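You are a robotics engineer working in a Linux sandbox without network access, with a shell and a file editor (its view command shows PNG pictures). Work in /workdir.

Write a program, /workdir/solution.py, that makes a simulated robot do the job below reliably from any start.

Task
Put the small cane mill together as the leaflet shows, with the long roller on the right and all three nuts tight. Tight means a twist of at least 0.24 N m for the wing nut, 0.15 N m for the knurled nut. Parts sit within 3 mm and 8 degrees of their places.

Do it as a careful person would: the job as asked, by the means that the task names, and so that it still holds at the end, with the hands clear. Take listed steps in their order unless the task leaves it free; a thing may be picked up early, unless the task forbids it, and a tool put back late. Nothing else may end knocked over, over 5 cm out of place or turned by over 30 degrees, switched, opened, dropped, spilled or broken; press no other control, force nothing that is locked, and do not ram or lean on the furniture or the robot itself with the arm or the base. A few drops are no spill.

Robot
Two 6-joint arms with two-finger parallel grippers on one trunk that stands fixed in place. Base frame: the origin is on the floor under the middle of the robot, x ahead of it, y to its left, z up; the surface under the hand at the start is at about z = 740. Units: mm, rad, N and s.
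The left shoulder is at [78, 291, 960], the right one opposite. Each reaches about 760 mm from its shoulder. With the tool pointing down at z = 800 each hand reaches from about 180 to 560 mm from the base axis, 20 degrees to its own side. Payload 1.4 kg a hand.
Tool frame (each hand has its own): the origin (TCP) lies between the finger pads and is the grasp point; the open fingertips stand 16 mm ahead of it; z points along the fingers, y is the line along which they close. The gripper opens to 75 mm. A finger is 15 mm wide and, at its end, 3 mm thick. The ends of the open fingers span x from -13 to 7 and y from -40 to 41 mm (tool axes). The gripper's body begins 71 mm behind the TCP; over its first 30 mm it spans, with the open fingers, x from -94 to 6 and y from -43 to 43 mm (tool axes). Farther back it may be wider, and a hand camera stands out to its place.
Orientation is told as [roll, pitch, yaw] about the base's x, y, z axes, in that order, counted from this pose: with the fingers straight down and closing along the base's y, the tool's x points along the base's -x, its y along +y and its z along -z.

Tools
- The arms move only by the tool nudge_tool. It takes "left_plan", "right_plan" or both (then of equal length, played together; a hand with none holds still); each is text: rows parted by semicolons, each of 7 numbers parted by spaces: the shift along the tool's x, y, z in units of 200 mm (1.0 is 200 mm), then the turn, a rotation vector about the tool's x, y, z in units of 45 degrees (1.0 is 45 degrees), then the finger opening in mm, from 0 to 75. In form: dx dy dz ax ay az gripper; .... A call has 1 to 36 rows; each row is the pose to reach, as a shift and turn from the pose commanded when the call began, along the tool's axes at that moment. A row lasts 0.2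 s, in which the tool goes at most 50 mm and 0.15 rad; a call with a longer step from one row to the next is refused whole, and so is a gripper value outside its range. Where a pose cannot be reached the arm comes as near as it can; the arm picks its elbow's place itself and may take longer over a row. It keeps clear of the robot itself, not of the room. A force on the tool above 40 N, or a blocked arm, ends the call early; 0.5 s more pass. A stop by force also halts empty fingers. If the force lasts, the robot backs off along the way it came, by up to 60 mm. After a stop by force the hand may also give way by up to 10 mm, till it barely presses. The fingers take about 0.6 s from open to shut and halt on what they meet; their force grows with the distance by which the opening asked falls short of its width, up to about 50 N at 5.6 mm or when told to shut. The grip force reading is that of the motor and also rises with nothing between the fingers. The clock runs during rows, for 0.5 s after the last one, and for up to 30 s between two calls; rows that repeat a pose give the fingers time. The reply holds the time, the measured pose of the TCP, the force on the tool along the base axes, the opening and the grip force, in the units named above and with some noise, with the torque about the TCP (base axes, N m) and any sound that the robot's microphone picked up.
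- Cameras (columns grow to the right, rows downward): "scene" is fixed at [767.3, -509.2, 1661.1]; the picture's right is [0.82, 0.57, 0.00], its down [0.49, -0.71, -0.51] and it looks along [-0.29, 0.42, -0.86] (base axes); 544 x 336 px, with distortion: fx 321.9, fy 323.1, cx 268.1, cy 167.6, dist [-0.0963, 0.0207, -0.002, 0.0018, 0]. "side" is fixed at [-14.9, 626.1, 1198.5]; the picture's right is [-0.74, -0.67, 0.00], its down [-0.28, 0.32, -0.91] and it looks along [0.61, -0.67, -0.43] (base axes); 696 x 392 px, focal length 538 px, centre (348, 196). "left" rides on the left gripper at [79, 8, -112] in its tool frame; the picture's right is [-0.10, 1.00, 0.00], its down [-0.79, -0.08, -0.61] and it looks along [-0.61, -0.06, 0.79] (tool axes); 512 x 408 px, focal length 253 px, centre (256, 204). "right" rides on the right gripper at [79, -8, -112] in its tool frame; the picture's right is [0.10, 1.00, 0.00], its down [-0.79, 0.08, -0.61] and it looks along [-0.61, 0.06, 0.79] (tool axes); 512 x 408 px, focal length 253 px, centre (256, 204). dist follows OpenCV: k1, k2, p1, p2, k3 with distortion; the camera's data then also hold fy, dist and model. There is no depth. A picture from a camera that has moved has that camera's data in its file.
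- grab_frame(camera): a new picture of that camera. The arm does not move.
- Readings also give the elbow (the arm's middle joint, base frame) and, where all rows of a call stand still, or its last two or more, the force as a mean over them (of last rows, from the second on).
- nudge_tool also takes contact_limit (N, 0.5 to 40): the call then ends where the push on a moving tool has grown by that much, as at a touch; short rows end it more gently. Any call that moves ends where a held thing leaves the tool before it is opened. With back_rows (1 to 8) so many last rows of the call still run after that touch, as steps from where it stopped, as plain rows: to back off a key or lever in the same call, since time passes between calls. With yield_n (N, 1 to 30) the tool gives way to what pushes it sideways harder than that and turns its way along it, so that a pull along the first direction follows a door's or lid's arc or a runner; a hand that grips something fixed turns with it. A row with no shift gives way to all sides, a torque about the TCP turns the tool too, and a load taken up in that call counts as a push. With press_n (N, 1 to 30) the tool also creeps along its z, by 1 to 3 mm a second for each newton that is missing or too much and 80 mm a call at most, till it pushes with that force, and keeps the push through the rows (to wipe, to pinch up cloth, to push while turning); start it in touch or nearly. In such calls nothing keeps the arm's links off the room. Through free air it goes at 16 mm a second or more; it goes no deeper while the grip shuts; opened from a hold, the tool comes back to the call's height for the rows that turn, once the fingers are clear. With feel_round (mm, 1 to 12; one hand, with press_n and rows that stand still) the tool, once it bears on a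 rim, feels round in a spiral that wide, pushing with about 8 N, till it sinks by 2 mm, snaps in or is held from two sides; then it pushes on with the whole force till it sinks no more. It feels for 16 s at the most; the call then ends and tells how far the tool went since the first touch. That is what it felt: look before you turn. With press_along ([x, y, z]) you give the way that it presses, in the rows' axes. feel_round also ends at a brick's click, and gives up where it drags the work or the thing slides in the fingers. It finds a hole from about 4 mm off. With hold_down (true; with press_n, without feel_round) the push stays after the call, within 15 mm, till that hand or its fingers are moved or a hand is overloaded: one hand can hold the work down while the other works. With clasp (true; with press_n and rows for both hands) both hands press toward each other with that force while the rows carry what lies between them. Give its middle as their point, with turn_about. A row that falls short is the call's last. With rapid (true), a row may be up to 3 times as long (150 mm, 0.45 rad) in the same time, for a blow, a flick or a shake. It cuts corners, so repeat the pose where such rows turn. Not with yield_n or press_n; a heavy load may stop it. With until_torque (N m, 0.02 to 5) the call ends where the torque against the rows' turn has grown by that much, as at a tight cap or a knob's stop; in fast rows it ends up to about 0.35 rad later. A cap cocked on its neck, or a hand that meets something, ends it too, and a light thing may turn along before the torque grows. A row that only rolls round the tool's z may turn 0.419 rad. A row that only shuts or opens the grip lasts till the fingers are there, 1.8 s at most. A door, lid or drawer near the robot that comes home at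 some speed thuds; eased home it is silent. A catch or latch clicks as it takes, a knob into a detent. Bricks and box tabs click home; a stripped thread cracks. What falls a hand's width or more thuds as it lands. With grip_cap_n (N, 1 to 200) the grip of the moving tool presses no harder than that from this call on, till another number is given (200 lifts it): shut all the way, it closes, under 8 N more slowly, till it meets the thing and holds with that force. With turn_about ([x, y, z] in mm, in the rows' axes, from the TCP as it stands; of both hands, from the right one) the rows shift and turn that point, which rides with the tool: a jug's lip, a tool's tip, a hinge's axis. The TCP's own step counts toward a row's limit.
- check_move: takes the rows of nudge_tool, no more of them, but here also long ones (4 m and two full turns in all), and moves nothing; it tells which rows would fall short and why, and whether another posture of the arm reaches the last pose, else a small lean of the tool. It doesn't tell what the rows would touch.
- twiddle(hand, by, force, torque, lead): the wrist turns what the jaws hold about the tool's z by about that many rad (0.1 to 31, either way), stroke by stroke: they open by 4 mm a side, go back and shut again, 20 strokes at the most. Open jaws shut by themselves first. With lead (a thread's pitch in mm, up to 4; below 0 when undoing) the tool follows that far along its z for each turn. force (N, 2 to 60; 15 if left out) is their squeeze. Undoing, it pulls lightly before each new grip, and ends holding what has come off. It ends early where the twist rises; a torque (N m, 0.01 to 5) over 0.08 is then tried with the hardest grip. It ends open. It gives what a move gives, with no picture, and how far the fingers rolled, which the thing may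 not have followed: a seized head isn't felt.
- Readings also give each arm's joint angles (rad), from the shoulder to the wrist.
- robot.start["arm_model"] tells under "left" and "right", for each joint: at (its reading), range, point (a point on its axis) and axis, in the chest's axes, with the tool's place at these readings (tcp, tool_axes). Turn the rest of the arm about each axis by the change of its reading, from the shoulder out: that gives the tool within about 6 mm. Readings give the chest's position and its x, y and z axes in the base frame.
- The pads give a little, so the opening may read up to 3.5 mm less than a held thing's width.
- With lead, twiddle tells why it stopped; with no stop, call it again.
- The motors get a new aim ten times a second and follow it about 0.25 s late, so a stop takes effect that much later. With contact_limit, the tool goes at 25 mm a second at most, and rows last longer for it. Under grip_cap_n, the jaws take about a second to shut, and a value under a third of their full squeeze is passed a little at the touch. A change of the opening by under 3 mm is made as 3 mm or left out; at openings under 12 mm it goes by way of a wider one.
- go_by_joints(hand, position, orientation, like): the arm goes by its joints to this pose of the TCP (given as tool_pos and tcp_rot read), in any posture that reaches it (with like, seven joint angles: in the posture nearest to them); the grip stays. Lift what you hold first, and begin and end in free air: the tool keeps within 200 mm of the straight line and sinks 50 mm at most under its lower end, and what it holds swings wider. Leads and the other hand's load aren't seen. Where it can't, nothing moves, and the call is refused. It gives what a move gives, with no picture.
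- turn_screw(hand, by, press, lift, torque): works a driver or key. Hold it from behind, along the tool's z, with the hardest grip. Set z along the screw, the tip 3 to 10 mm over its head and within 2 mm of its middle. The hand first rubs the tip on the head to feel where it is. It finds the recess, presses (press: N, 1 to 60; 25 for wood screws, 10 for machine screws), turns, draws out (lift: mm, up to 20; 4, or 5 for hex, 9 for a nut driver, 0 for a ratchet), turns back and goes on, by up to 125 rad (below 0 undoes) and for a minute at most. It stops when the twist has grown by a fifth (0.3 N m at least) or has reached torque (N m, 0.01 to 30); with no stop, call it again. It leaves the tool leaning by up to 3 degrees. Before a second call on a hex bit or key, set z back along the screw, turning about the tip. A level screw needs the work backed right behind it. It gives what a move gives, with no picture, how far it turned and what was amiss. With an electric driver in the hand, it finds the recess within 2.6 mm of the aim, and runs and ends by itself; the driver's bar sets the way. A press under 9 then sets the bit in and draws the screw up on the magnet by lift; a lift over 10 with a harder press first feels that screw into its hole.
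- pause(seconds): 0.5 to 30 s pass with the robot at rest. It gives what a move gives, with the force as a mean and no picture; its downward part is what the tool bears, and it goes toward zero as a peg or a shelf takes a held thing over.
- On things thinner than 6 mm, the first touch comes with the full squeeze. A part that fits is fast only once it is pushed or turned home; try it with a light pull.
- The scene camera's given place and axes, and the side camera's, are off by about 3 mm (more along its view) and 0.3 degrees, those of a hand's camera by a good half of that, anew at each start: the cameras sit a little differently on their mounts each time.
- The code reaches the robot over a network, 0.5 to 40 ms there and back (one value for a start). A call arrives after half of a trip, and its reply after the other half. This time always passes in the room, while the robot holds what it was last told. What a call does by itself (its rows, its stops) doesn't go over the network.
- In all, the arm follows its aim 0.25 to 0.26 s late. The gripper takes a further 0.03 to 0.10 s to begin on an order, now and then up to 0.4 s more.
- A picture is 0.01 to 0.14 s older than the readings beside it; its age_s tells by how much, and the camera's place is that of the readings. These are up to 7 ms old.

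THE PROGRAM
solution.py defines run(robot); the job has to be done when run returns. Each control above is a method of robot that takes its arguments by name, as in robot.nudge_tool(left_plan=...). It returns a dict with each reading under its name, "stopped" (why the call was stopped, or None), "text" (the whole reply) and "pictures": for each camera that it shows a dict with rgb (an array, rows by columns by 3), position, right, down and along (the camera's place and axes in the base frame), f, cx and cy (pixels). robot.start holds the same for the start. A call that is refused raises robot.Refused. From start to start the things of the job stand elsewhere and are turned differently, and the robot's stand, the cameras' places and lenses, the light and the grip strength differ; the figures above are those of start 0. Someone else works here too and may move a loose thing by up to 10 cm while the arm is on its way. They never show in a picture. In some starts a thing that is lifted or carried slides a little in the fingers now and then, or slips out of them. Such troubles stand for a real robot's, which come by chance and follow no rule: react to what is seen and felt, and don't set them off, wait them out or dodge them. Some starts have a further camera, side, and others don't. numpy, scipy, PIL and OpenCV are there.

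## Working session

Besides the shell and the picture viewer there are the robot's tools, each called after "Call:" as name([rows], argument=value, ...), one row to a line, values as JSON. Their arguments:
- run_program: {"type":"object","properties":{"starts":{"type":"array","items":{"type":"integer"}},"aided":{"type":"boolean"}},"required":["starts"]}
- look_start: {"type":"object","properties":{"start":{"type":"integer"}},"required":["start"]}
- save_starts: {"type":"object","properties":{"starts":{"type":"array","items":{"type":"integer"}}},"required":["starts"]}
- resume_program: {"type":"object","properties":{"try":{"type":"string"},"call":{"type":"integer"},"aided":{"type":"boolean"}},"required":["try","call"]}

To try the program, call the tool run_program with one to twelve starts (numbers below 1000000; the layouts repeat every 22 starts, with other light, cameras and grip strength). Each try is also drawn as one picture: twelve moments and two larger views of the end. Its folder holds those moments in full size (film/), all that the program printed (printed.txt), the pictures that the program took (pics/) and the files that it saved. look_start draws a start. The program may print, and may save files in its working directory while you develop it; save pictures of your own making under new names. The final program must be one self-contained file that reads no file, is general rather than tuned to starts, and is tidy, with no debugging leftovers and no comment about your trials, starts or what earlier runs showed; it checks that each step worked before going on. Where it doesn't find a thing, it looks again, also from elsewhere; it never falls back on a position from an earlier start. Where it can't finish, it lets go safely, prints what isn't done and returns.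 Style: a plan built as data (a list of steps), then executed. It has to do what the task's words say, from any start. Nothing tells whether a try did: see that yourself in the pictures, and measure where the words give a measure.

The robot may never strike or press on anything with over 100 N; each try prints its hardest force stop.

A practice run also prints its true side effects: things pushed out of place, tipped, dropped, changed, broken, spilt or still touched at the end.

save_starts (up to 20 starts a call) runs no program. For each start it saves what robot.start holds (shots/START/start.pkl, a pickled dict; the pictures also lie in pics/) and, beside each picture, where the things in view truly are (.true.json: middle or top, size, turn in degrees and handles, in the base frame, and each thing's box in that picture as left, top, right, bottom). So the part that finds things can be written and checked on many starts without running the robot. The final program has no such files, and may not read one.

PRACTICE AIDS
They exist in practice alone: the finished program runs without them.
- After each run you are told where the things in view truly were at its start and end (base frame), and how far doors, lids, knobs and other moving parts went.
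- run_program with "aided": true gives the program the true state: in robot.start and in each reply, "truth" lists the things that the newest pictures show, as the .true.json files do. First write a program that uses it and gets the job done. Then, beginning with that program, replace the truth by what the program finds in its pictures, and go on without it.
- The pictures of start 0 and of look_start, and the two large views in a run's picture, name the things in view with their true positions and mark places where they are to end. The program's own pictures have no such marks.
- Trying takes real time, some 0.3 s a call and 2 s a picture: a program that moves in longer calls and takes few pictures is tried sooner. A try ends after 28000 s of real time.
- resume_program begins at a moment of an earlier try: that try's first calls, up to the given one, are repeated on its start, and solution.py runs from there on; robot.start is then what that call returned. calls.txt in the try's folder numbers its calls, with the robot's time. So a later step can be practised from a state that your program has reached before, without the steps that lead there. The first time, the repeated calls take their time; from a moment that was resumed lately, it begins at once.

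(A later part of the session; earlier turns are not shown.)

```bash
cd /workdir && cat src/30_sight.py src/40_belief.py src/50_arm.py
```

```text
# ------------------------------------------------------------------------------------- sight

def bench(spacing):
    """A grid of points on the part of the table that the arms can reach."""
    points = np.stack(np.meshgrid(np.arange(260, 760, spacing), np.arange(-620, 620, spacing), TABLE), -1).reshape(-1, 3)
    return points[np.hypot(points[:, 0] - 60, abs(points[:, 1]) - 300) < 740]


class Picture:
    """One picture of a hand camera, with the measurements that model fitting needs."""

    BINS = 8

    def __init__(self, data, camera):
        self.camera, self.rgb = camera, data['rgb']
        self.focal, self.middle = data['f'], np.array([data['cx'], data['cy']]) - 0.5
        self.size = np.array(self.rgb.shape[1::-1])
        self.tones = cv2.GaussianBlur((255 * (self.rgb / 255) ** 0.6).astype(np.float32), (0, 0), 0.6)
        gx, gy = (cv2.Sobel(self.tones, -1, *order, scale=1 / 8) for order in ((1, 0), (0, 1)))
        xx, xy, yy = ((a * b).sum(2) for a, b in ((gx, gx), (gx, gy), (gy, gy)))
        power = xx + yy + 1e-3
        self.faint = max(4.0, 2.5 * float(np.sqrt(np.median(power))))
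        strength = 255 * power / (power + self.faint ** 2)
        self.slopes = [np.uint8(((xx * c * c + 2 * xy * c * s + yy * s * s) / power) ** 4 * strength)
                       for a in np.arange(self.BINS) * np.pi / self.BINS for c, s in [np.float32([np.cos(a), np.sin(a)])]]
        self.tensor = cv2.GaussianBlur(np.dstack([xx, 2 * xy, yy]), (0, 0), 1.0)
        self.spreads, self.hands = {}, []
        self.fix()

    def fix(self):
        """Takes over where the camera is now believed to be."""
        self.pose = self.camera.pose
        self.eye = self.pose[:3, 3]

    def carry(self, change):
        """Goes along with a change in where the whole scene is believed to be."""
        self.pose, self.hands = change @ self.pose, [(shape, change @ T) for shape, T in self.hands]
        self.eye = self.pose[:3, 3]
        return self

    def project(self, points):
        seen = (points - self.eye) @ self.pose[:3, :3]
        return self.focal * seen[..., :2] / np.maximum(seen[..., 2:], 1) + self.middle, seen

    def holds(self, pixels, seen, border=3):
        return (seen[..., 2] > 20) & (pixels > border).all(-1) & (pixels < self.size - 1 - border).all(-1)

    def flow(self, points):
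        """The points' pixels, and how these move as the points do."""
        pixels, seen = self.project(points)
        across, along = self.pose[:3, :2].T, self.pose[:3, 2]
        return pixels, (self.focal * across - (pixels - self.middle)[:, :, None] * along) / seen[:, 2, None, None]

    def outline(self, shape, T):
        """The pixels that a shape covers."""
        mask = np.zeros(self.rgb.shape[:2], np.uint8)
        for solid in shape.solids:
            pixels, seen = self.project(apply(T, solid))
            if seen[:, 2].min() > 5:
                cv2.fillConvexPoly(mask, cv2.convexHull((pixels * 16).astype(np.int32)), 1, shift=4)
        return mask

    def colours(self, hidden):
        """Maps of how much each pixel speaks for each colour, from -5 to 5, judged against the table's own."""
        logs = np.log(cv2.GaussianBlur(self.rgb.astype(np.float32), (0, 0), 0.7) + 6)
        tints = logs[..., [0, 2, 1]] - logs[..., 1:2] * np.float32([1, 1, 0])
        spots, seen = self.project(bench(20))
        column, row = spots[self.holds(spots, seen)].astype(int).T
        red, blue, light = np.moveaxis(tints - np.median(tints[row, column][~hidden[row, column]], 0), 2, 0)
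        grey = (red > -0.2) & (red < 0.08 - 0.2 * blue) & (blue > -0.3)
        brass = (blue < -0.25) & (red > 0.05) & (red < 0.1 - 0.33 * blue)
        classes = {'green': red < -0.25, 'red': (red > 0.45) & (blue > -0.4), 'brass': brass,
                   'wood': (red > 0.08) & (red < 0.4) & ~brass, 'black': (abs(red) < 0.2) & (light < -1.05),
                   'steel': grey & (light > -1.7) & (light < np.where(blue > 0.12, 0.05, -0.4))}
        against = np.where(light > -1.2, -5, -1)
        return {name: np.int8(np.where(match, 5, against) * ~hidden) for name, match in classes.items()}

    def sample(self, chart, spots, offsets):
        """The chart's values at each spot plus each offset; zero outside the picture."""
        lens = np.array([[self.focal, 0, self.middle[0]], [0, self.focal, self.middle[1]], [0, 0, 1]]) @ self.pose[:3, :3].T
        x, y, z = np.float32(lens @ (spots - self.eye).T)[:, None] + np.float32(lens @ offsets.T)[:, :, None]
        z = np.maximum(z, 1)
        return cv2.remap(chart, x / z, y / z, cv2.INTER_NEAREST) / np.float32(5)

    def agreement(self, pixels, normals, slack):
        """How much the pixels look like edges with their normals, give or take so many pixels."""
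        if slack not in self.spreads:
            disc = cv2.getStructuringElement(cv2.MORPH_ELLIPSE, (2 * slack - 1,) * 2)
            self.spreads[slack] = np.stack([cv2.GaussianBlur(cv2.dilate(s, disc), (0, 0), 0.5 * slack) for s in self.slopes])
        bins = np.round(np.arctan2(normals[:, 1], normals[:, 0]) * self.BINS / np.pi).astype(int) % self.BINS
        spots = np.clip(pixels + 0.5, 0, self.size - 1).astype(np.int32)
        return self.spreads[slack][bins, spots[..., 1], spots[..., 0]].mean(-1) / 255

    def nearest_edges(self, pixels, normals, reach):
        """The offset along each normal to the likeliest edge, and how clear that edge is."""
        offsets = np.arange(-reach - 1, reach + 1.01, 0.5)
        line = 0
        for step in (-1, 0, 1):
            spots = (pixels + step * normals[:, ::-1] * [1, -1])[:, None] + offsets[:, None] * normals[:, None]
            line = line + cv2.remap(self.tones, spots.astype(np.float32), None, cv2.INTER_CUBIC,
                                    borderMode=cv2.BORDER_REPLICATE) / 3
        slope, offsets = np.linalg.norm(line[:, 2:] - line[:, :-2], axis=2), offsets[2:-2]
        trio = slope[:, :-2], slope[:, 1:-1], slope[:, 2:]
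        score = ((trio[1] > trio[0]) & (trio[1] >= trio[2])) * np.sqrt(trio[1]) * np.exp(-(offsets / reach) ** 2)
        rows, best = np.arange(len(pixels)), score.argmax(1)
        a, b, c = (part[rows, best] for part in trio)
        peak = score[rows, best] > 0
        found = offsets[best] + peak * 0.25 * (c - a) / np.maximum(2 * b - a - c, 1e-6)
        tensor = cv2.remap(self.tensor, np.float32(pixels + found[:, None] * normals)[None], None, cv2.INTER_LINEAR)[0]
        straight = (tensor * normals[:, [0, 0, 1]] * normals[:, [0, 1, 1]]).sum(1) / (tensor[:, 0] + tensor[:, 2] + 1e-3)
        return found, peak * np.minimum(straight / 0.9, 1) ** 3 * b ** 4 / (b ** 4 + self.faint ** 4)


Fit = namedtuple('Fit', 'pose spread share telltale count')


class Fitter:
    """Fits the edges of one shape to one picture; screens are the (shape, pose) that may hide it."""

    MOST = 260
    SIZE_ERROR = 0.4

    def __init__(self, picture, shape, screens):
        self.picture, self.shape, self.screens = picture, shape, screens
        self.random = np.random.default_rng(0)

    def unhidden(self, T, points):
        """The indices of those of the shape's points that nothing hides."""
        keep = np.flatnonzero(~self.shape.hides(points, apply(inverse(T), self.picture.eye)))
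        for shape, S in self.screens:
            back = inverse(S)
            keep = keep[~shape.hides(apply(back @ T, points[keep]), apply(back, self.picture.eye), 0.8)]
        return keep

    def greenness(self, T):
        """How much of the shape's place in the picture has the mill's colour."""
        skin = self.shape.skin
        pixels, seen = self.picture.project(apply(T, skin[self.unhidden(T, skin)]))
        column, row = pixels[self.picture.holds(pixels, seen)].astype(int).T
        red, green, _ = self.picture.rgb[row, column].T
        return (red + 4.0 < 0.75 * green).sum() / max(1, len(red))

    def visible(self, T):
        """The edge points in plain view at this pose, about evenly spread over the picture."""
        picture, eye = self.picture, apply(inverse(T), self.picture.eye)
        points, tangents = self.shape.edges(eye)
        pixels, seen = picture.project(apply(T, points))
        stride = self.shape.spacing * picture.focal / np.maximum(seen[:, 2], 1)
        stride *= np.linalg.norm(np.cross(tangents, unit(points - eye)), axis=1)
        weight = np.cumsum(np.minimum(stride / 1.5, 1) * picture.holds(pixels, seen))
        keep = np.flatnonzero(np.diff(np.floor(weight * min(1, 3 * self.MOST / weight.max(initial=1))), prepend=0))
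        keep = keep[self.unhidden(T, points[keep])]
        keep = keep[np.linspace(0, len(keep) - 1, min(len(keep), self.MOST)).astype(int)]
        return points[keep], tangents[keep]

    def linearise(self, T, points, tangents):
        """Pixels, edge normals, and how the pixels move with a small change of the pose."""
        pixels, flow = self.picture.flow(apply(T, points))
        flow = flow @ T[:3, :3]
        normals = unit(np.einsum('nij,nj->ni', flow, tangents))[:, ::-1] * [1, -1]
        return pixels, normals, np.concatenate([flow, np.cross(points[:, None], flow)], 2)

    def fit(self, guess, spread, widest=np.inf):
        """The likeliest pose near the guess, whose error has this covariance; None if too little shows.

        The search keeps within about the widest number of pixels.
        """
        root, z = np.linalg.cholesky(spread), np.zeros(6)

        def at(z):
            change = root @ z
            return guess @ pose(change[:3], rot(change[3:]))

        edges = self.visible(guess)
        for slack, sweep in ((4, widest), (2, 5), (1, 2)):
            if len(edges[0]) < 25:
                return None
            pixels, normals, motion = self.linearise(at(z), *(part[::2] for part in edges))
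            motion = motion @ root
            power, ways = np.linalg.eigh(np.einsum('nij,nik->jk', motion, motion) / len(motion))
            if power[-1] > (0.5 * slack) ** 2:
                draws = self.random.normal(size=(int(min(4000, 300 + 400 * power[-1] / slack ** 2)), 6))
                draws[0] = 0
                draws = draws / np.sqrt(1 / 1.4 ** 2 + np.maximum(power, 0) / sweep ** 2) @ ways.T
                moved = pixels + (draws @ motion.reshape(-1, 6).T).reshape(len(draws), -1, 2)
                score = self.picture.agreement(moved, normals, slack) - 0.003 * ((z + draws) ** 2).sum(1)
                z = z + draws[score.argmax()]
                edges = self.visible(at(z))
        if len(edges[0]) < 25:
            return None
        for reach in (3, 2, 2):
            pixels, normals, motion = self.linearise(at(z), *edges)
            offsets, clear = self.picture.nearest_edges(pixels, normals, reach)
            rows = np.einsum('ni,nij->nj', normals, motion)
            swell = ((edges[0] - self.shape.centre) * rows[:, :3]).sum(1) * self.SIZE_ERROR / self.shape.radius
            rows, step = np.c_[rows @ root, swell], np.zeros(7)
            for scale in (reach / 2, reach / 3, reach / 4, reach / 4):
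                weights = clear / (1 + ((offsets - rows @ step) / scale) ** 2) * 4 / (1 + len(rows) / 80)
                information = np.eye(7) + rows.T @ (rows * weights[:, None])
                step = np.linalg.solve(information, rows.T @ (weights * offsets) - np.r_[z, 0])
            z = z + step[:6]
        matches = clear * np.exp(-((offsets - rows @ step) / 0.8) ** 2)
        telling = (np.hypot(*edges[0].T[:2]) < self.shape.telltale[0]) & (edges[0][:, 2] > self.shape.telltale[1])
        return Fit(at(z), root @ np.linalg.inv(information)[:6, :6] @ root.T, matches.mean() - 0.002 * z @ z,
                   (matches[telling].sum() + 1) / (telling.sum() + 3), len(rows))


# ------------------------------------------------------------------------------------ belief

class Belief:
    """A Kalman filter over the errors of all frames."""

    SIZE = 200

    def __init__(self):
        self.spread = np.zeros((self.SIZE, self.SIZE))
        self.frames, self.used = [], 0

    def enrol(self, frame, sigmas):
        slot = slice(self.used, self.used + len(sigmas))
        self.used = slot.stop
        self.frames.append(frame)
        self.forget(slot, sigmas)
        return slot

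    def forget(self, slot, sigmas):
        self.spread[slot], self.spread[:, slot] = 0, 0
        self.loosen(slot, sigmas)

    def loosen(self, slot, sigmas):
        """Adds errors of these sizes or, given a matrix, along its columns."""
        root = np.diag(sigmas) if np.ndim(sigmas) == 1 else sigmas
        self.spread[slot, slot] += root @ root.T

    def transform(self, slot, rows):
        """The errors in this slot become these combinations of all errors."""
        self.spread[slot] = rows @ self.spread
        self.spread[:, slot] = self.spread @ rows.T

    def relation(self, frame, other):
        """How the errors move one frame against another (or the room), in the first one's axes."""
        return adjoint(inverse(frame.pose)) @ (frame.jacobian() - (other.jacobian() if other else 0))

    def observe(self, frame, other, relative, before, after):
        """Takes in a frame's pose against another, whose covariance a measurement shrank from before to after."""
        gain = np.linalg.solve(before, self.relation(frame, other) @ self.spread).T
        self.spread -= gain @ (before - after) @ gain.T
        self.spread = (self.spread + self.spread.T) / 2
        start = inverse(other.pose) @ frame.pose
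        miss = difference(start, relative)
        goal = self.relation(frame, other) @ gain @ miss
        for _ in range(3):
            change = gain @ miss
            for each in self.frames:
                each.correct(change[each.slot])
            miss = goal - difference(start, inverse(other.pose) @ frame.pose)


def difference(A, B):
    """The shift and turn from pose A to pose B, in A's axes."""
    D = inverse(A) @ B
    return np.r_[D[:3, 3], rotvec(D)]


class Frame:
    """An uncertain pose that rides on a parent frame, or stands in the room."""

    def __init__(self, belief, parent, local, sigmas):
        self.belief, self.parent, self.local = belief, parent, local
        self.slot = belief.enrol(self, sigmas)

    @property
    def pose(self):
        return self.parent.pose @ self.local if self.parent else self.local

    @property
    def position(self):
        return self.pose[:3, 3]

    def jacobian(self):
        J = self.parent.jacobian() if self.parent else np.zeros((6, Belief.SIZE))
        J[:, self.slot] += adjoint(self.pose)
        return J

    def correct(self, change):
        self.local = self.local @ pose(change[:3], rot(change[3:]))

    def put(self, parent, local, sigmas):
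        self.parent, self.local = parent, local
        self.belief.forget(self.slot, sigmas)

    def hand_to(self, parent, sigmas):
        """From now on it rides on another parent; the change jolts it by so much."""
        self.belief.transform(self.slot, self.belief.relation(self, parent))
        self.parent, self.local = parent, inverse(parent.pose) @ self.pose if parent else self.pose
        self.belief.loosen(self.slot, sigmas)


class Thing(Frame):
    """A body with a shape."""

    def __init__(self, belief, kind, parent=None, local=np.eye(4), sigmas=(0,) * 6):
        super().__init__(belief, parent, local, sigmas)
        self.kind, self.shape = kind, SHAPES[kind]


# -------------------------------------------------------------------------------------- arms

class Arm(Frame):
    """One arm: moves it in spite of its soft, sticky joints, and estimates where its tool truly is.

    The true pose is the read one with constant joint offsets, a misplaced foot, and a stray
    error that changes with the posture.
    """

    STIFFNESS = np.array([80.0, 80, 80, 10, 10, 10])
    FRICTION = np.array([0.007, 0.013, 0.016, 0.017, 0.017, 0.014])
    SAG = np.array([0, -0.004, -0.003, 0, 0, 0])
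    FLEX = 1 / 12
    STRAY = np.array([4, 4, 4, 0.008, 0.008, 0.008])
    RUN_UP = np.array([0.016, -0.036, -0.033, 0.06, 0.042, 0.037])
    JOINTS = [0, 1, 3, 4, 5, 6]

    def __init__(self, robot, belief, side):
        self.robot, self.belief, self.side, self.linkage = robot, belief, side, Linkage(side)
        self.errors = np.zeros(18)
        self.slot = belief.enrol(self, [*[0.02] * 3, *[0.045] * 3, *[8] * 3, *[0.01] * 3, *self.STRAY])
        self.partner, self.held, self.width, self.origin, self.weight = None, None, 0.0, None, 0.0
        self.trail, self.doubt, self.eased_at = np.array([0, 0, 0.003, -0.009, 0, 0]), np.zeros((7, 7)), np.zeros(6)
        self.fingers = [Thing(belief, kind, self) for kind in ('finger -', 'finger +')]
        self.parts = [*self.fingers, Thing(belief, 'palm', self), Thing(belief, 'camera', self)]
        self.read(robot.start)
        self.aim, self.seen_at, self.seen_lead, self.grip = self.q, self.q, 0, self.opening
        data = robot.start['pictures'][side]
        axes = Rotation.from_matrix(np.transpose([data['right'], data['down'], data['along']])).as_matrix()
        mount = inverse(self.linkage.forward(self.q)) @ pose(data['position'], axes)
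        self.camera = Frame(belief, self, mount, [1.8] * 3 + [0.003] * 3)

    def read(self, reply):
        def value(name):
            return np.array(reply[f'{self.side}_{name}'], float)

        axes = Rotation.from_euler('xyz', value('tcp_rot')).as_matrix() @ FINGERS_DOWN
        self.q = self.linkage.solve(pose(value('tool_pos'), axes))
        self.opening, self.force, self.moment = float(value('opening')), value('force'), value('moment')
        for finger, side in zip(self.fingers, both(0.5)):
            finger.local = pose((0, side * self.opening, 0))

    # where the tool truly is

    def fade(self, q):
        """How much of the stray error that was last seen still holds at this posture."""
        return np.exp(-np.linalg.norm(q - self.seen_at) ** 2 / 2)

    def true_pose(self, q):
        offsets, foot, stray = self.errors.reshape(3, 6)
        T, stray = self.linkage.forward(q + offsets), stray * self.fade(q)
        position = T[:3, 3] + foot[:3] + np.cross(foot[3:], T[:3, 3] - self.linkage.foot) + stray[:3]
        return pose(position, rot(foot[3:] + stray[3:]) @ T[:3, :3])

    @property
    def bent(self):
        """The joint angles with the links' flexing taken off."""
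        return self.q - self.FLEX * (self.aim - self.q)

    @property
    def pose(self):
        return self.true_pose(self.bent)

    def jacobian(self):
        T, points, axes = self.linkage.chain(self.q + self.errors[:6])
        J = np.zeros((6, Belief.SIZE))
        J[:, self.slot] = np.hstack([twists(axes, points), adjoint(pose(self.linkage.foot)), adjoint(pose(T[:3, 3]))])
        return J

    def correct(self, change):
        self.errors = self.errors + change

    def catch_up(self):
        """Lets the stray error grow uncertain by the way that the arm has gone since."""
        slot, fade = slice(self.slot.stop - 6, self.slot.stop), self.fade(self.bent)
        self.errors[12:] *= fade
        self.belief.transform(slot, fade * np.eye(Belief.SIZE)[slot])
        change = 2 * np.linalg.norm(self.bent - self.seen_at) + 3 * np.linalg.norm(self.aim - self.q - self.seen_lead)
        self.belief.loosen(slot, self.STRAY * min(1.2, 0.08 + change))
        self.seen_at, self.seen_lead = self.bent, self.aim - self.q

    def posture(self, T):
        """The joint angles to be read when the tool truly stands at this pose."""
        asked = T
        for _ in range(3):
            q = self.linkage.solve(asked) - self.errors[:6]
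            asked = self.linkage.forward(q + self.errors[:6]) @ inverse(self.true_pose(q)) @ T
        return self.linkage.solve(asked) - self.errors[:6]

    # moving

    def effort(self, force=(0, 0, 0), torque=(0, 0, 0), point=None, q=None):
        """How far the joints' aims must lead for the tool to exert this force and torque."""
        q = self.q if q is None else q
        J = self.linkage.jacobian(q, self.linkage.forward(q)[:3, 3] + (0 if point is None else point - self.position))
        return (J[:3].T @ force / 1000 + J[3:].T @ torque) / self.STIFFNESS

    def plan(self, rows):
        """Rows of joint aims and openings, as the robot wants them told."""
        turn, lines = np.zeros(3), []
        for aim, grip in rows:
            shift, spin = self.way_to(aim).reshape(2, 3)
            turn = spin - 2 * np.pi * unit(spin) * (np.linalg.norm(spin - turn) > np.pi)
            lines.append(' '.join(f'{value:.6f}' for value in (*shift / 200, *turn / (np.pi / 4), np.clip(grip, 0, 75))))
        return {self.side + '_plan': ';'.join(lines)}

    def way_to(self, aim):
        return difference(self.linkage.forward(self.aim), self.linkage.forward(aim))

    def send(self, aims, grips=None, **options):
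        """Plays the joint aims as rows, with one opening for all or one for each; tells why it was stopped."""
        rows, last = [], self.aim
        for aim, grip in zip(Linkage.within(aims), np.broadcast_to(self.grip if grips is None else grips, len(aims))):
            step = difference(self.linkage.forward(last), self.linkage.forward(aim))
            count = int(max(np.linalg.norm(step[:3]) / 42, np.linalg.norm(step[3:]) / 0.14)) + 1
            rows.extend((row, grip) for row in np.linspace(last, aim, count + 1)[1:])
            last = aim
        while rows:
            batch = list(itertools.takewhile(lambda row: np.linalg.norm(self.way_to(row[0])[3:]) < 2.8, rows[:36]))
            reply, rows = self.robot.nudge_tool(**self.plan(batch), **options), rows[len(batch):]
            self.aim, self.grip = batch[-1]
            self.read(reply)
            if reply['stopped'] or any('out of reach' in key for key in reply):
                far_short = abs(self.aim - self.q).max() > 0.08
                self.jump(self.q)
                self.partner.jump(self.partner.aim)
                if reply['stopped'] or far_short:
                    return reply['stopped'] or 'out of reach'
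        return None

    def jump(self, q):
        """Goes by the joints, which also makes the commanded pose known again: a stop resets it for both arms."""
        T, like = self.linkage.forward(q), np.zeros(7)
        like[self.JOINTS], self.aim = q, q
        angles = Rotation.from_matrix(T[:3, :3] @ FINGERS_DOWN).as_euler('xyz')
        self.read(self.robot.go_by_joints(hand=self.side, position=T[:3, 3].tolist(), orientation=angles.tolist(),
                                          like=like.tolist()))

    def lead(self, q, way):
        """The aim that drags the joints through this posture, each in its way from -1 to 1."""
        load = self.effort(self.weight * UP, q=q)
        friction = self.FRICTION + 0.15 * abs(load) + 3 * abs(self.effort(UP, q=q)) * SHOULDER
        return q + self.SAG + load + way * friction

    def leads(self, postures, push=0):
        """The aims that take the joints from the first posture through the others, pushing down with this force."""
        ways = np.clip(np.diff(postures, axis=0) / 0.001, -1, 1)
        return [self.lead(q, way) + self.effort(-push * UP, q=q) for q, way in zip(postures[1:], ways)]

    def move(self, aims, grips=None):
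        stop = self.send(aims, grips)
        if stop:
            raise Trouble(f'the {self.side} arm was stopped: {stop}')

    def follow(self, postures, grips=None):
        """Goes through the postures, one for each row, and comes to rest with slack joints."""
        aims = self.leads([self.q, *postures])
        self.move(aims + aims[-1:] + [self.lead(postures[-1], 0)], grips and grips + grips[-1:] * 2)

    def drag(self, poses, push=0, **options):
        """Goes from the first true pose through the others and stays tense; tells why it was stopped."""
        aims = self.leads([self.posture(T) for T in poses], push)
        return self.send(aims + aims[-1:], **options)

    def line(self, start, goal, pace):
        """Postures along the straight way between two true poses, this many millimetres apart."""
        step = difference(start, goal)
        count = int(max(np.linalg.norm(step[:3]), 280 * np.linalg.norm(step[3:])) / pace) + 2
        return [self.posture(between(start, goal, share)) for share in np.linspace(0, 1, count + 1)[1:]]

    def glide(self, goal, pace=6):
        self.follow(self.line(self.pose, goal, pace))

    def lift(self, height):
        """Goes straight up by at least about this much."""
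        goal, sag = shifted(self.pose, height * UP), 0
        for _ in range(3):
            self.glide(shifted(goal, sag * UP), 4)
            sag += goal[2, 3] - self.position[2]
            if goal[2, 3] - self.position[2] < 6:
                return
        raise Trouble(f'the {self.side} hand does not come up')

    def bear(self, weight):
        """Takes a load on or off."""
        self.weight = weight
        self.doubt[6], self.doubt[:, 6] = 0, 0
        self.doubt[6, 6] = (0.2 * weight) ** 2

    def slack(self):
        """The aim at which the joints push on nothing."""
        return self.lead(self.bent + self.FLEX * (self.lead(self.q, 0) - self.q), 0)

    def relax(self):
        for _ in range(1 + (abs(self.aim - self.slack()).max() > 0.08)):
            self.move(np.linspace(self.aim, self.slack(), 3)[1:])

    def swoop(self, point):
        """How a point in the hand moves for each millimetre that the shoulder alone raises it, and that turn."""
        way = self.linkage.jacobian(self.q, point - self.position + self.linkage.forward(self.q)[:3, 3])[:3, 1]
        return way / way[2], SHOULDER / way[2]

    def dip(self, depth, point):
        """Lowers a point in the hand by the shoulder alone, so that no other joint slips."""
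        start = self.aim + self.lead(self.q, SHOULDER) - self.lead(self.q, 0)
        aims = list(np.linspace(start, start - depth * self.swoop(point)[1], int(depth / 2) + 2))
        self.move(aims + aims[-1:])

    def press(self, force, point):
        """Pushes straight down at this point, then goes slack."""
        aim = self.lead(self.q, SHOULDER) + self.effort(-force * UP, point=point)
        self.send([*np.linspace(self.aim, aim, 3 + int(force / 8))[1:], aim, aim])
        self.relax()

    def ease(self, goal):
        """Comes down on a true pose precisely: from a little above, every joint always turning the same way."""
        q = self.posture(goal)
        q = q + self.FLEX * (self.lead(q, 0) - q)
        back = self.RUN_UP.copy()
        J = self.linkage.jacobian(q, goal[:3, 3])[:2]
        back[4] *= -np.sign(J[:, 4] @ J[:, 0])
        way = -np.sign(back)
        start = [self.lead(each, np.sign(q + back - self.q)) for each in np.linspace(self.q, q + back, 3)[1:]]
        final = [self.lead(q + share * back, way) + self.trail for share in np.linspace(1, 0, 5)]
        self.move(start + start[-1:] + final + final[-1:] * 3 + [self.lead(q, 0)])
        self.adapt(q)

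    def adapt(self, q):
        """Learns from how far an easing missed this posture how the joints trail and what the load weighs."""
        self.doubt[:6, :6] += np.eye(6) * min(0.003, 0.0009 + 0.005 * np.linalg.norm(q - self.eased_at)) ** 2
        causes = np.c_[np.eye(6), self.effort(UP)]
        gain = self.doubt @ causes.T @ np.linalg.inv(causes @ self.doubt @ causes.T + 0.003 ** 2 * np.eye(6))
        miss = q - self.q
        change = gain @ miss / max(1, abs(miss).max() / 0.012)
        self.trail, self.weight = np.clip(self.trail + change[:6], -0.02, 0.02), self.weight + change[6]
        self.doubt, self.eased_at = self.doubt - gain @ causes @ self.doubt, q

        self.move([self.aim] * 2, opening)

    def release(self, opening):
        """Goes slack, so that nothing is flicked away, and opens the fingers."""
        slack = self.slack()
        if self.send([(self.aim + slack) / 2, *[slack] * 4], [self.grip] * 3 + [opening] * 2):
            self.set_grip(opening)
```

```bash
cd /workdir && cat src/60_world.py src/70_routes.py
```

```text
# ------------------------------------------------------------------------------------- world

# How each kind of thing stands: its heights over the table, the turn after which it looks the
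# same, and the share of its edges that must show for it to count as found.
Stance = namedtuple('Stance', 'heights period share')
STANCES = {
    'mill': Stance([0], 4 * QUARTER, 0.34),
    'plate': Stance([12, 0], 2 * QUARTER, 0.45),
    'crank': Stance([0], 4 * QUARTER, 0.38),
    'gear': Stance([0], QUARTER, 0.2),
    'long roller': Stance([8], QUARTER, 0.33),
    'short roller': Stance([8], QUARTER, 0.33),
    'bush': Stance([0], 0, 0.38),
    'knurled nut': Stance([0], 0, 0.38),
    'strainer': Stance([0], 0, 0.38),
    'wing nut': Stance([0], 2 * QUARTER, 0.35),
}
LOOKALIKES = [['plate'], ['crank'], ['gear'], ['long roller', 'short roller'], ['bush', 'knurled nut'],
              ['strainer', 'wing nut']]
NUDGE = np.array([3, 3, 0.5, 0.02, 0.02, 0.15])
SLIP = np.array([2.5, 0.2, 2.5, 0.01, 0.08, 0.02])
Find = namedtuple('Find', 'merit pose')


def standing(position=3.0, yaw=0.1):
    """The uncertainty of something that stands on the table."""
    return np.array([position, position, 0.25, 0.003, 0.003, yaw])


def yaws(kind, step):
    period = STANCES[kind].period
    return np.linspace(0, period, max(1, round(period / step)), endpoint=False)


def best_fit(fits):
    return max(fits, key=lambda fit: fit.share if fit else -1)


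class World:
    """What is known of the table and the hands, kept up to date by pictures."""

    GRAIN = np.diag(np.square([0.08] * 3 + [0.0015] * 3))
    LIKELY, SURE = 0.22, 0.34

    def __init__(self, robot, kinds):
        self.robot, self.belief = robot, Belief()
        self.left, self.right = self.arms = [Arm(robot, self.belief, side) for side in ('left', 'right')]
        self.left.partner, self.right.partner = self.right, self.left
        self.mill, self.rest, self.block = (Thing(self.belief, kind) for kind in ('mill', 'rest', 'block'))
        self.things, self.lost = [], [Thing(self.belief, kind) for kind in kinds]
        self.fitted, self.tried, self.steadying = {}, [], None

    def loose(self, kind):
        return [thing for thing in self.things if thing.kind == kind and thing.parent is None]

    def on_mill(self, thing):
        """A thing's pose in the mill's axes."""
        return inverse(self.mill.pose) @ thing.pose

    def admit(self, thing, parent, T, sigmas):
        thing.put(parent, T, sigmas)
        self.things += [thing] * (thing not in self.things)
        self.lost = [each for each in self.lost if each is not thing]

    def lose(self, thing):
        thing.put(None, thing.pose, [0] * 6)
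        self.things.remove(thing)
        self.lost.append(thing)

    # following things

    def fitter(self, picture, shape, but=None):
        bodies = picture.hands + [(thing.shape, thing.pose) for thing in self.things if thing is not but]
        return Fitter(picture, shape, bodies)

    def shoot(self, arm, but=None):
        """A new picture from this arm's camera, placed by the fingers and the standing things that it shows."""
        arm.catch_up()
        picture = Picture(self.robot.grab_frame(camera=arm.side)['pictures'][arm.side], arm.camera)
        if not arm.held:
            for finger in arm.fingers:
                self.sight(picture, finger)
        self.refresh(picture)
        for thing in self.things:
            if thing is not but and not isinstance(thing.parent, Arm):
                self.sight(picture, thing)
        return picture

    def refresh(self, picture):
        picture.fix()
        picture.hands = [(part.shape, part.pose) for arm in self.arms for part in arm.parts
                         if part.kind != 'camera' or arm.camera is not picture.camera]

    def doubt(self, picture, thing):
        """The covariance of a thing's pose as this picture's camera sees it."""
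        rows = self.belief.relation(thing, picture.camera)
        return rows @ self.belief.spread @ rows.T + self.GRAIN

    def match(self, picture, thing, turn=0.0, jolt=np.zeros((6, 6)), widest=np.inf):
        """Fits a thing to the picture near where it is expected."""
        spread = self.doubt(picture, thing) + jolt @ jolt.T
        return self.fitter(picture, thing.shape, thing).fit(thing.pose @ flat_pose(yaw=turn), spread, widest)

    def learn(self, picture, thing, fit):
        if fit and fit.share > self.LIKELY:
            self.belief.observe(thing, picture.camera, inverse(picture.pose) @ fit.pose, self.doubt(picture, thing), fit.spread)
            self.refresh(picture) if picture.hands else picture.fix()
        return fit

    def sight(self, picture, thing):
        """Learns from a thing's edges if they are there; returns the fit, or None if too little shows."""
        return self.learn(picture, thing, self.match(picture, thing))

    def track(self, picture, thing, jolt):
        """Fits a thing that may have been moved along the jolt's columns; also tells whether it was."""
        steady = self.match(picture, thing)
        for scale in (1, 2.5):
            moved = steady and self.match(picture, thing, jolt=scale * jolt)
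            if moved and moved.share > max(self.SURE, steady.share + 0.15):
                self.belief.loosen(thing.slot, scale * jolt)
                return moved, True
            if not steady or steady.share > self.SURE:
                break
        return steady, False

    def follow_held(self, picture, thing, settled):
        """A held thing's own camera shows whether it has slid, but cannot well tell how far off it is."""
        slip = adjoint(inverse(thing.local) @ pose(NIB)) * SLIP
        if not settled:
            self.belief.loosen(thing.slot, np.c_[slip / 8, np.diag([0.3] * 3 + [0.005] * 3)])
        fit, slid = self.track(picture, thing, slip)
        if slid or not settled:
            self.learn(picture, thing, fit)
            sight = unit(apply(inverse(thing.pose), picture.eye) - thing.shape.centre)
            self.belief.loosen(thing.slot, np.r_[1.2 * sight, 0, 0, 0][:, None])
        return fit

    def follow_turned(self, picture, thing, jolt):
        """Finds a thing again that may be turned by any angle."""
        self.belief.loosen(thing.slot, jolt)
        turns = yaws(thing.kind, 15 * DEG) if thing.shape.girth < 40 else [0]
        fit = best_fit(self.match(picture, thing, turn) for turn in turns)
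        if fit and fit.share > self.LIKELY:
            turn = wrap(yaw_of(inverse(thing.pose) @ fit.pose), STANCES[thing.kind].period or 1e-6)
            thing.local = thing.local @ flat_pose(yaw=turn)
        return self.sight(picture, thing)

    def look(self, arm, thing, settled=True):
        """Takes a picture and learns from it, last about this thing; returns the share of its edges that showed."""
        picture = self.shoot(arm, thing)
        if thing.parent is arm:
            fit = self.follow_held(picture, thing, settled)
        elif isinstance(thing.parent, Arm):
            self.belief.loosen(thing.slot, [0.1] * 3 + [0.002] * 3)
            fit = self.sight(picture, thing)
        elif not settled:
            fit = self.follow_turned(picture, thing, [0, 0, 0, 0, 0, 0.15] if thing.parent else NUDGE)
        elif thing.parent:
            fit = self.sight(picture, thing)
        else:
            fit = self.learn(picture, thing, self.track(picture, thing, np.diag(NUDGE))[0])
        return self.share_shown(picture, thing, fit)

    def share_shown(self, picture, thing, fit):
        """The mill's own edges must not pass for those of a part."""
        if not fit or fit.share < self.LIKELY:
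            return 0
        return fit.share * (thing.shape.colours[0] == 'green' or self.fitter(picture, thing.shape, thing).greenness(fit.pose) < 0.5)

    # finding things

    def charts(self, pictures):
        """Each picture's colour maps, with what is known already left out."""
        masks = (sum(picture.outline(*body) for body in self.fitter(picture, None).screens) for picture in pictures)
        return [picture.colours(cv2.dilate(mask, np.ones((3, 3))) > 0) for picture, mask in zip(pictures, masks)]

    def votes(self, kind, pictures, charts):
        """The poses at which this kind's colours best stand out in the pictures, each with its score."""
        shape, probes = SHAPES[kind], SHAPES[kind].probes()
        colour, points = next(iter(probes.items()))
        middle = points[:, 2].mean() * UP
        heart = {colour: points[np.argsort(np.linalg.norm(points - middle, axis=1))[:6]]}
        ring = {colour: middle + [(shape.girth + 12) * rot_z(a)[0] for a in np.arange(10) * np.pi / 5]}

        def vote(spots, yaw, probes):
            evidence = np.vstack([picture.sample(chart[colour], spots, points @ rot_z(-yaw))
                                  for picture, chart in zip(pictures, charts) for colour, points in probes.items()])
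            return evidence.sum(0) / (abs(evidence).sum(0) + 0.5 * len(evidence) / len(pictures))

        def contrast(spots):
            return vote(spots, 0, heart) > np.maximum(vote(spots, 0, ring) + 0.4, 0)

        found = []
        for height in STANCES[kind].heights:
            spots = bench(max(3, shape.radius / 25)) + height * UP
            spots = np.vstack([part[contrast(part)] for part in np.array_split(spots, 4)])[:20000]
            if not len(spots):
                continue
            turns = yaws(kind, 8 / shape.girth)
            scores = np.array([vote(spots, yaw, probes) for yaw in turns])
            best, turn = scores.max(0) - 0.3 * (vote(spots, 0, ring) + 0.8), turns[scores.argmax(0)]
            for _ in range(7):
                k = best.argmax()
                if best[k] > 0.15:
                    found.append((best[k], flat_pose(*spots[k], turn[k])))
                best[np.linalg.norm(spots - spots[k], axis=1) < 1.3 * shape.girth] = -1
        return found

    def find_mill(self, picture):
        """Looks for the mill's base, which then tells every later picture where its camera is."""
        for _, guess in self.votes('mill', [picture], self.charts([picture]))[:2]:
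            self.mill.put(None, guess, standing(25, 0.15))
            fit = self.match(picture, self.mill, widest=8)
            if fit and fit.share > STANCES['mill'].share:
                self.learn(picture, self.mill, fit)
                self.things.append(self.mill)
                return True
        return False

    def judge(self, kind, vote, guess, pictures):
        """Fits a thing of this kind near the guess in the clearest pictures; None if it is not there."""
        shape = SHAPES[kind]
        fitters = [self.fitter(picture, shape) for picture in pictures]
        fitters.sort(key=lambda fitter: -len(fitter.visible(guess)[0]) / np.linalg.norm(fitter.picture.eye - guess[:3, 3]))
        turns = yaws(kind, 15 * DEG) if shape.girth < 40 else [0]
        spread = np.diag(np.square(standing(3.5, 0.12 if shape.girth < 40 else 0.05)))
        best = best_fit(fitters[0].fit(guess @ flat_pose(yaw=turn), spread) for turn in turns)
        if not best:
            return None
        spread = np.diag(np.square(standing(2, 0.05)))
        fits = [best, *filter(None, (fitter.fit(best.pose, spread) for fitter in fitters[1:3]))]
        share, telltale = np.average([(fit.share, fit.telltale) for fit in fits], 0, [fit.count for fit in fits])
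        return Find(share + (telltale + vote) / 2, upright(best.pose)) if share > STANCES[kind].share else None

    def search(self, pictures):
        """Looks for the lost things in the pictures, the big ones first."""
        for kinds in LOOKALIKES:
            wanted, sites = [thing for thing in self.lost if thing.kind in kinds], []
            charts = wanted and self.charts(pictures)
            for kind in sorted({thing.kind for thing in wanted}):
                finds = (self.judge(kind, *candidate, pictures) for candidate in self.votes(kind, pictures, charts))
                for find in sorted(filter(None, finds), key=lambda find: -find.merit):
                    near = (site for site in sites for other in site.values()
                            if np.linalg.norm(other.pose[:2, 3] - find.pose[:2, 3]) < 1.4 * SHAPES[kind].girth)
                    site = next(near, {})
                    sites += [site] * (not site)
                    site.setdefault(kind, find)
            merits = [[site[thing.kind].merit if thing.kind in site else 0 for site in sites] for thing in wanted]
            for row, column in zip(*linear_sum_assignment(merits, maximize=True)) if sites else ():
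                if merits[row][column]:
                    self.admit(wanted[row], None, sites[column][wanted[row].kind].pose, standing())
                    self.add_stand(wanted[row])

    def add_stand(self, thing):
        """The plate lies on a rest and the two rollers stand in a block."""
        rollers = [roller.position for roller in self.loose('long roller') + self.loose('short roller')]
        if thing.kind == 'plate' and thing.position[2] > TABLE + 6:
            self.admit(self.rest, None, shifted(thing.pose, -12 * UP), standing())
        elif 'roller' in thing.kind and len(rollers) == 2:
            middle, (dx, dy, _) = np.mean(rollers, 0), rollers[1] - rollers[0]
            self.admit(self.block, None, flat_pose(*middle[:2], TABLE, np.arctan2(dy, dx)), standing())


# ------------------------------------------------------------------------------------ routes

def grip_pose(point, heading, tilt):
    """The tool's pose with the middle of its fingertips at this point."""
    R = tool_axes(heading, tilt)
    return pose(point - R @ NIB, R)


def bearing(arm, point):
    return np.arctan2(*(point - arm.linkage.foot)[1::-1])


def strain(arm, T):
    """How awkward this tool pose is for the arm; infinite if it is out of reach or meets the robot's body."""
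    q = arm.linkage.solve(shifted(T, -arm.errors[6:9])) - arm.errors[:6]
    ends = np.minimum(q - Linkage.LOW, Linkage.HIGH - q)
    if arm.linkage.room(q) < 0.08 or (apply(T, [(92, 0, -128), (-100, 0, -150)])[:, 0] < [190, 245]).any():
        return np.inf
    return (max(0, 1.15 - q[2]) / 0.25) ** 2 + ((np.maximum(0.25 - ends, 0) / 0.15) ** 2).sum() + 0.3 * (q[4] - QUARTER) ** 2


def hand_parts(arm, opening):
    return [(part.shape, pose((0, side * opening, 0))) for part, side in zip(arm.parts, (-0.5, 0.5, 0, 0))]


class Room:
    """Tells how far a hand, and what it holds, stays from everything else."""

    REACH = 40.0
    LEAST = np.array([[-0.4, -0.4, 8, 8], [-0.3, -0.3, 4, 4]])
    COMFORT = np.array([[12, 12, 28, 28], [0, 0, 14, 14]])

    def __init__(self, world, arm, opening=None, ignore=None, alone=False):
        self.parts = hand_parts(arm, opening or arm.opening)
        if arm.held and arm.held is not ignore:
            self.parts.append((arm.held.shape, arm.held.local))
        others = [] if alone else arm.partner.parts
        self.bodies = [(thing.shape, inverse(thing.pose)) for thing in world.things + others
                       if thing is not arm.held and thing is not ignore]

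    def reserve(self, arm, opening, T):
        """Keeps free the place that another hand will take at this pose."""
        self.bodies += [(shape, inverse(T @ local)) for shape, local in hand_parts(arm, opening)]

    def gap(self, part, P):
        least = self.REACH
        for shape, back in self.bodies:
            if np.linalg.norm(apply(back @ P, part.centre) - shape.centre) < shape.radius + part.radius + least:
                least = min(least, shape.gap(apply(back @ P, part.skin), max(least, 0)))
        return least

    def gaps(self, T):
        """The free space round each of the hand's parts, and half its height, with the tool at this pose."""
        placed = [(part, T @ local) for part, local in self.parts]
        return np.array([[self.gap(part, P) for part, P in placed],
                         [((part.skin @ P[2, :3]).min() + P[2, 3] - TABLE) / 2 for part, P in placed]])

    def crowding(self, T):
        gaps = self.gaps(T)[:, :4]
        return np.inf if (gaps < self.LEAST).any() else ((np.maximum(self.COMFORT - gaps, 0) / 7) ** 2).sum()


def ranked(options, extra):
    """The (cost, choice) pairs, cheapest first, once each choice's extra cost is added; that is worked out only as needed."""
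    queue = sorted((cost, index, False, choice) for index, (cost, choice) in enumerate(options))
    while queue and queue[0][0] < np.inf:
        cost, index, complete, choice = heapq.heappop(queue)
        if complete:
            yield cost, choice
        else:
            heapq.heappush(queue, (cost + extra(choice), index, True, choice))


def cheapest(options, extra):
    return next(ranked(options, extra), (np.inf, None))


def stride(arm, a, b, pace):
    """Postures from a to b, at most about this many millimetres apart and closer at both ends."""
    step = difference(arm.linkage.forward(a), arm.linkage.forward(b))
    count = int(1.5 * max(np.linalg.norm(step[:3]), 250 * np.linalg.norm(step[3:]), 200 * abs(b - a).max()) / pace) + 1
    return [a + (b - a) * (1 - np.cos(angle)) / 2 for angle in np.linspace(0, np.pi, count + 1)[1:]]


def raised(arm, q, level):
    """A posture with the tool lifted to this height, and drawn in as far as that takes."""
    T = arm.true_pose(q)
    if level < T[2, 3] + 5:
        return q
    inward = unit((arm.linkage.foot - T[:3, 3]) * [1, 1, 0])
    postures = [arm.posture(shifted(T, (level - T[2, 3]) * UP + way * inward)) for way in range(0, 150, 10)]
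    return Linkage.within(next((each for each in postures if each[2] > min(q[2], 0.75)), postures[-1]), 0.07)


def backed_off(arm, q):
    """A posture with the tool drawn back along the fingers and out to the arm's own side."""
    T = arm.true_pose(q)
    return Linkage.within(arm.posture(shifted(T, -50 * T[:3, 2] + [0, -50 * arm.linkage.sign, 0])), 0.07)


def feasible(world, arm, postures, afterwards=()):
    """Asks the robot whether the arm can go through these postures, and the other arm then through those."""
    other = arm.partner
    postures = postures[::-1][::1 + len(postures) // 30][::-1]
    plans = arm.plan((q, arm.grip) for q in postures + postures[-1:] * len(afterwards))
    if afterwards:
        plans.update(other.plan((q, other.grip) for q in [other.aim] * len(postures) + afterwards))
    return not any('fall short' in key for key in world.robot.check_move(**plans))


def route(world, arm, goal, opening, afterwards):
    """The lowest way to a true pose that keeps clear of everything: the postures on the way up, and those after."""
    rooms, start, end = (Room(world, arm), Room(world, arm, opening)), arm.q, arm.posture(goal)
    ends = [(T[:3, 3], room.gaps(T)) for room, T in zip(rooms, (arm.pose, goal))]
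    home = arm.posture(parking(arm))

    def postures(corners, pace):
        return [q for a, b in zip(corners, corners[1:]) if a is not b for q in stride(arm, a, b, pace)]

    def squeeze(legs):
        worst = 0
        for room, q in ((room, q) for room, leg in zip(rooms, legs) for q in postures(leg, 22)):
            T = arm.true_pose(q)
            needed = np.min([gaps + 0.25 * np.linalg.norm(T[:3, 3] - at) - 3 for at, gaps in ends], 0)
            worst = max(worst, (np.minimum(needed, 22) - room.gaps(T)).max())
            if worst > 12:
                return np.inf
        return worst

    low, ways = min(at[2] for at, _ in ends), []
    for out, back in ((start, end), (backed_off(arm, start), end), (start, backed_off(arm, end))):
        for level, via in itertools.product(np.arange(low, max(low, 1080) + 1, 25), ([], [home])):
            cost, top = 0.01 * (level - low) + 3 * len(via) + 4 * (out is not start or back is not end), raised(arm, out, level)
            ways.append((cost, ([start, out, top], [top, *via, raised(arm, back, level), back, end])))
    for _, legs in itertools.islice(ranked(ways, squeeze), 8):
        up, onward = (postures(leg, 30) for leg in legs)
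        if feasible(world, arm, up + onward, afterwards):
            return up, onward
    return None


def go_to_any(world, arm, choices, opening=None, afterwards=()):
    """Goes to the first of the (cost, pose) pairs to which there is a way; tells whether there was one."""
    for _, goal in itertools.islice(choices, 8):
        way = route(world, arm, goal, opening, afterwards)
        if way:
            arm.follow(way[0] + way[1], [arm.grip] * len(way[0]) + [opening or arm.grip] * len(way[1]))
            return True
    return False


def travel(world, arm, goal, opening=None):
    if not go_to_any(world, arm, [(0, goal)], opening):
        raise Trouble(f'no free way for the {arm.side} arm')


def parking(arm):
    return pose((300, -380 * arm.linkage.sign, 1020), tool_axes(0, 0))


def parked(arm):
    return np.linalg.norm(arm.position - parking(arm)[:3, 3]) < 40


def park(world, arm):
    if arm is not world.steadying and not arm.held and not parked(arm):
        travel(world, arm, parking(arm), 75)


def overlook(world, arm, point):
    """Brings this arm's camera high over a point on the table, which then shows clear of the fingers."""
    options, room = [], Room(world, arm, 75)
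    for turn, tilt, height in itertools.product((-20, 0, 20), range(-12, 55, 6), (220, 260)):
        R = tool_axes(bearing(arm, point) + turn * DEG, tilt * DEG)
        sight, eye = R @ [-0.34, 0, 0.94], R @ arm.camera.local[:3, 3]
        T = pose(point + sight * (eye[2] + height) / sight[2] - eye, R)
        options.append((strain(arm, T) + abs(tilt) / 15 + abs(turn) / 40 + height / 40, T))
    return go_to_any(world, arm, ranked(options, lambda T: 0 if room.gaps(T).min() > 25 else np.inf), 75)


def watch(world, arm, point, depth=0):
    """Brings this arm's camera to where it sees the point well, while the other hand may go down by the depth."""
    other = arm.partner
    room, across = Room(world, arm, 75), unit(point - other.camera.position)
    screens = list(room.bodies)
    for rise in (-depth, 35):
        room.reserve(other, other.opening + GAPE, shifted(other.pose, rise * UP))
    ring = point + np.array([(12 * np.cos(a), 12 * np.sin(a), 3) for a in np.arange(8) * np.pi / 4])

    def view(T):
        eye = apply(T, arm.camera.local[:3, 3])
        hidden = sum(shape.hides(apply(back, ring), apply(back, eye), 2) for shape, back in screens) > 0
        least = min(room.gaps(T).min(), room.REACH)
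        wrists = (each.linkage.chain(q)[1][3:5] for each, q in ((arm, arm.posture(T)), (other, other.q)))
        apart = cdist(*wrists).min()
        return np.inf if least < 18 or apart < 150 else 6 * hidden.mean() + (room.REACH - least) / 8 + max(0, 210 - apart) / 20

    options = []
    for turn, tilt, ahead in itertools.product(range(-75, 76, 15), range(0, 61, 12), (80, 110, 140, 180)):
        R = tool_axes(bearing(arm, point) + turn * DEG, tilt * DEG)
        T = pose(point - ahead * R[:, 2], R)
        alike = unit(point - apply(T, arm.camera.local[:3, 3])) @ across
        options.append((strain(arm, T) / 2 + ahead / 50 + 5 * alike ** 2 + abs(tilt - 30) / 30, T))
    closer = np.array([-8, 8 * other.linkage.sign, 0])
    afterwards = [other.posture(shifted(other.pose, closer + rise * UP)) for rise in (0, 30, -depth)]
    return go_to_any(world, arm, ranked(options, view), 75, afterwards)
```

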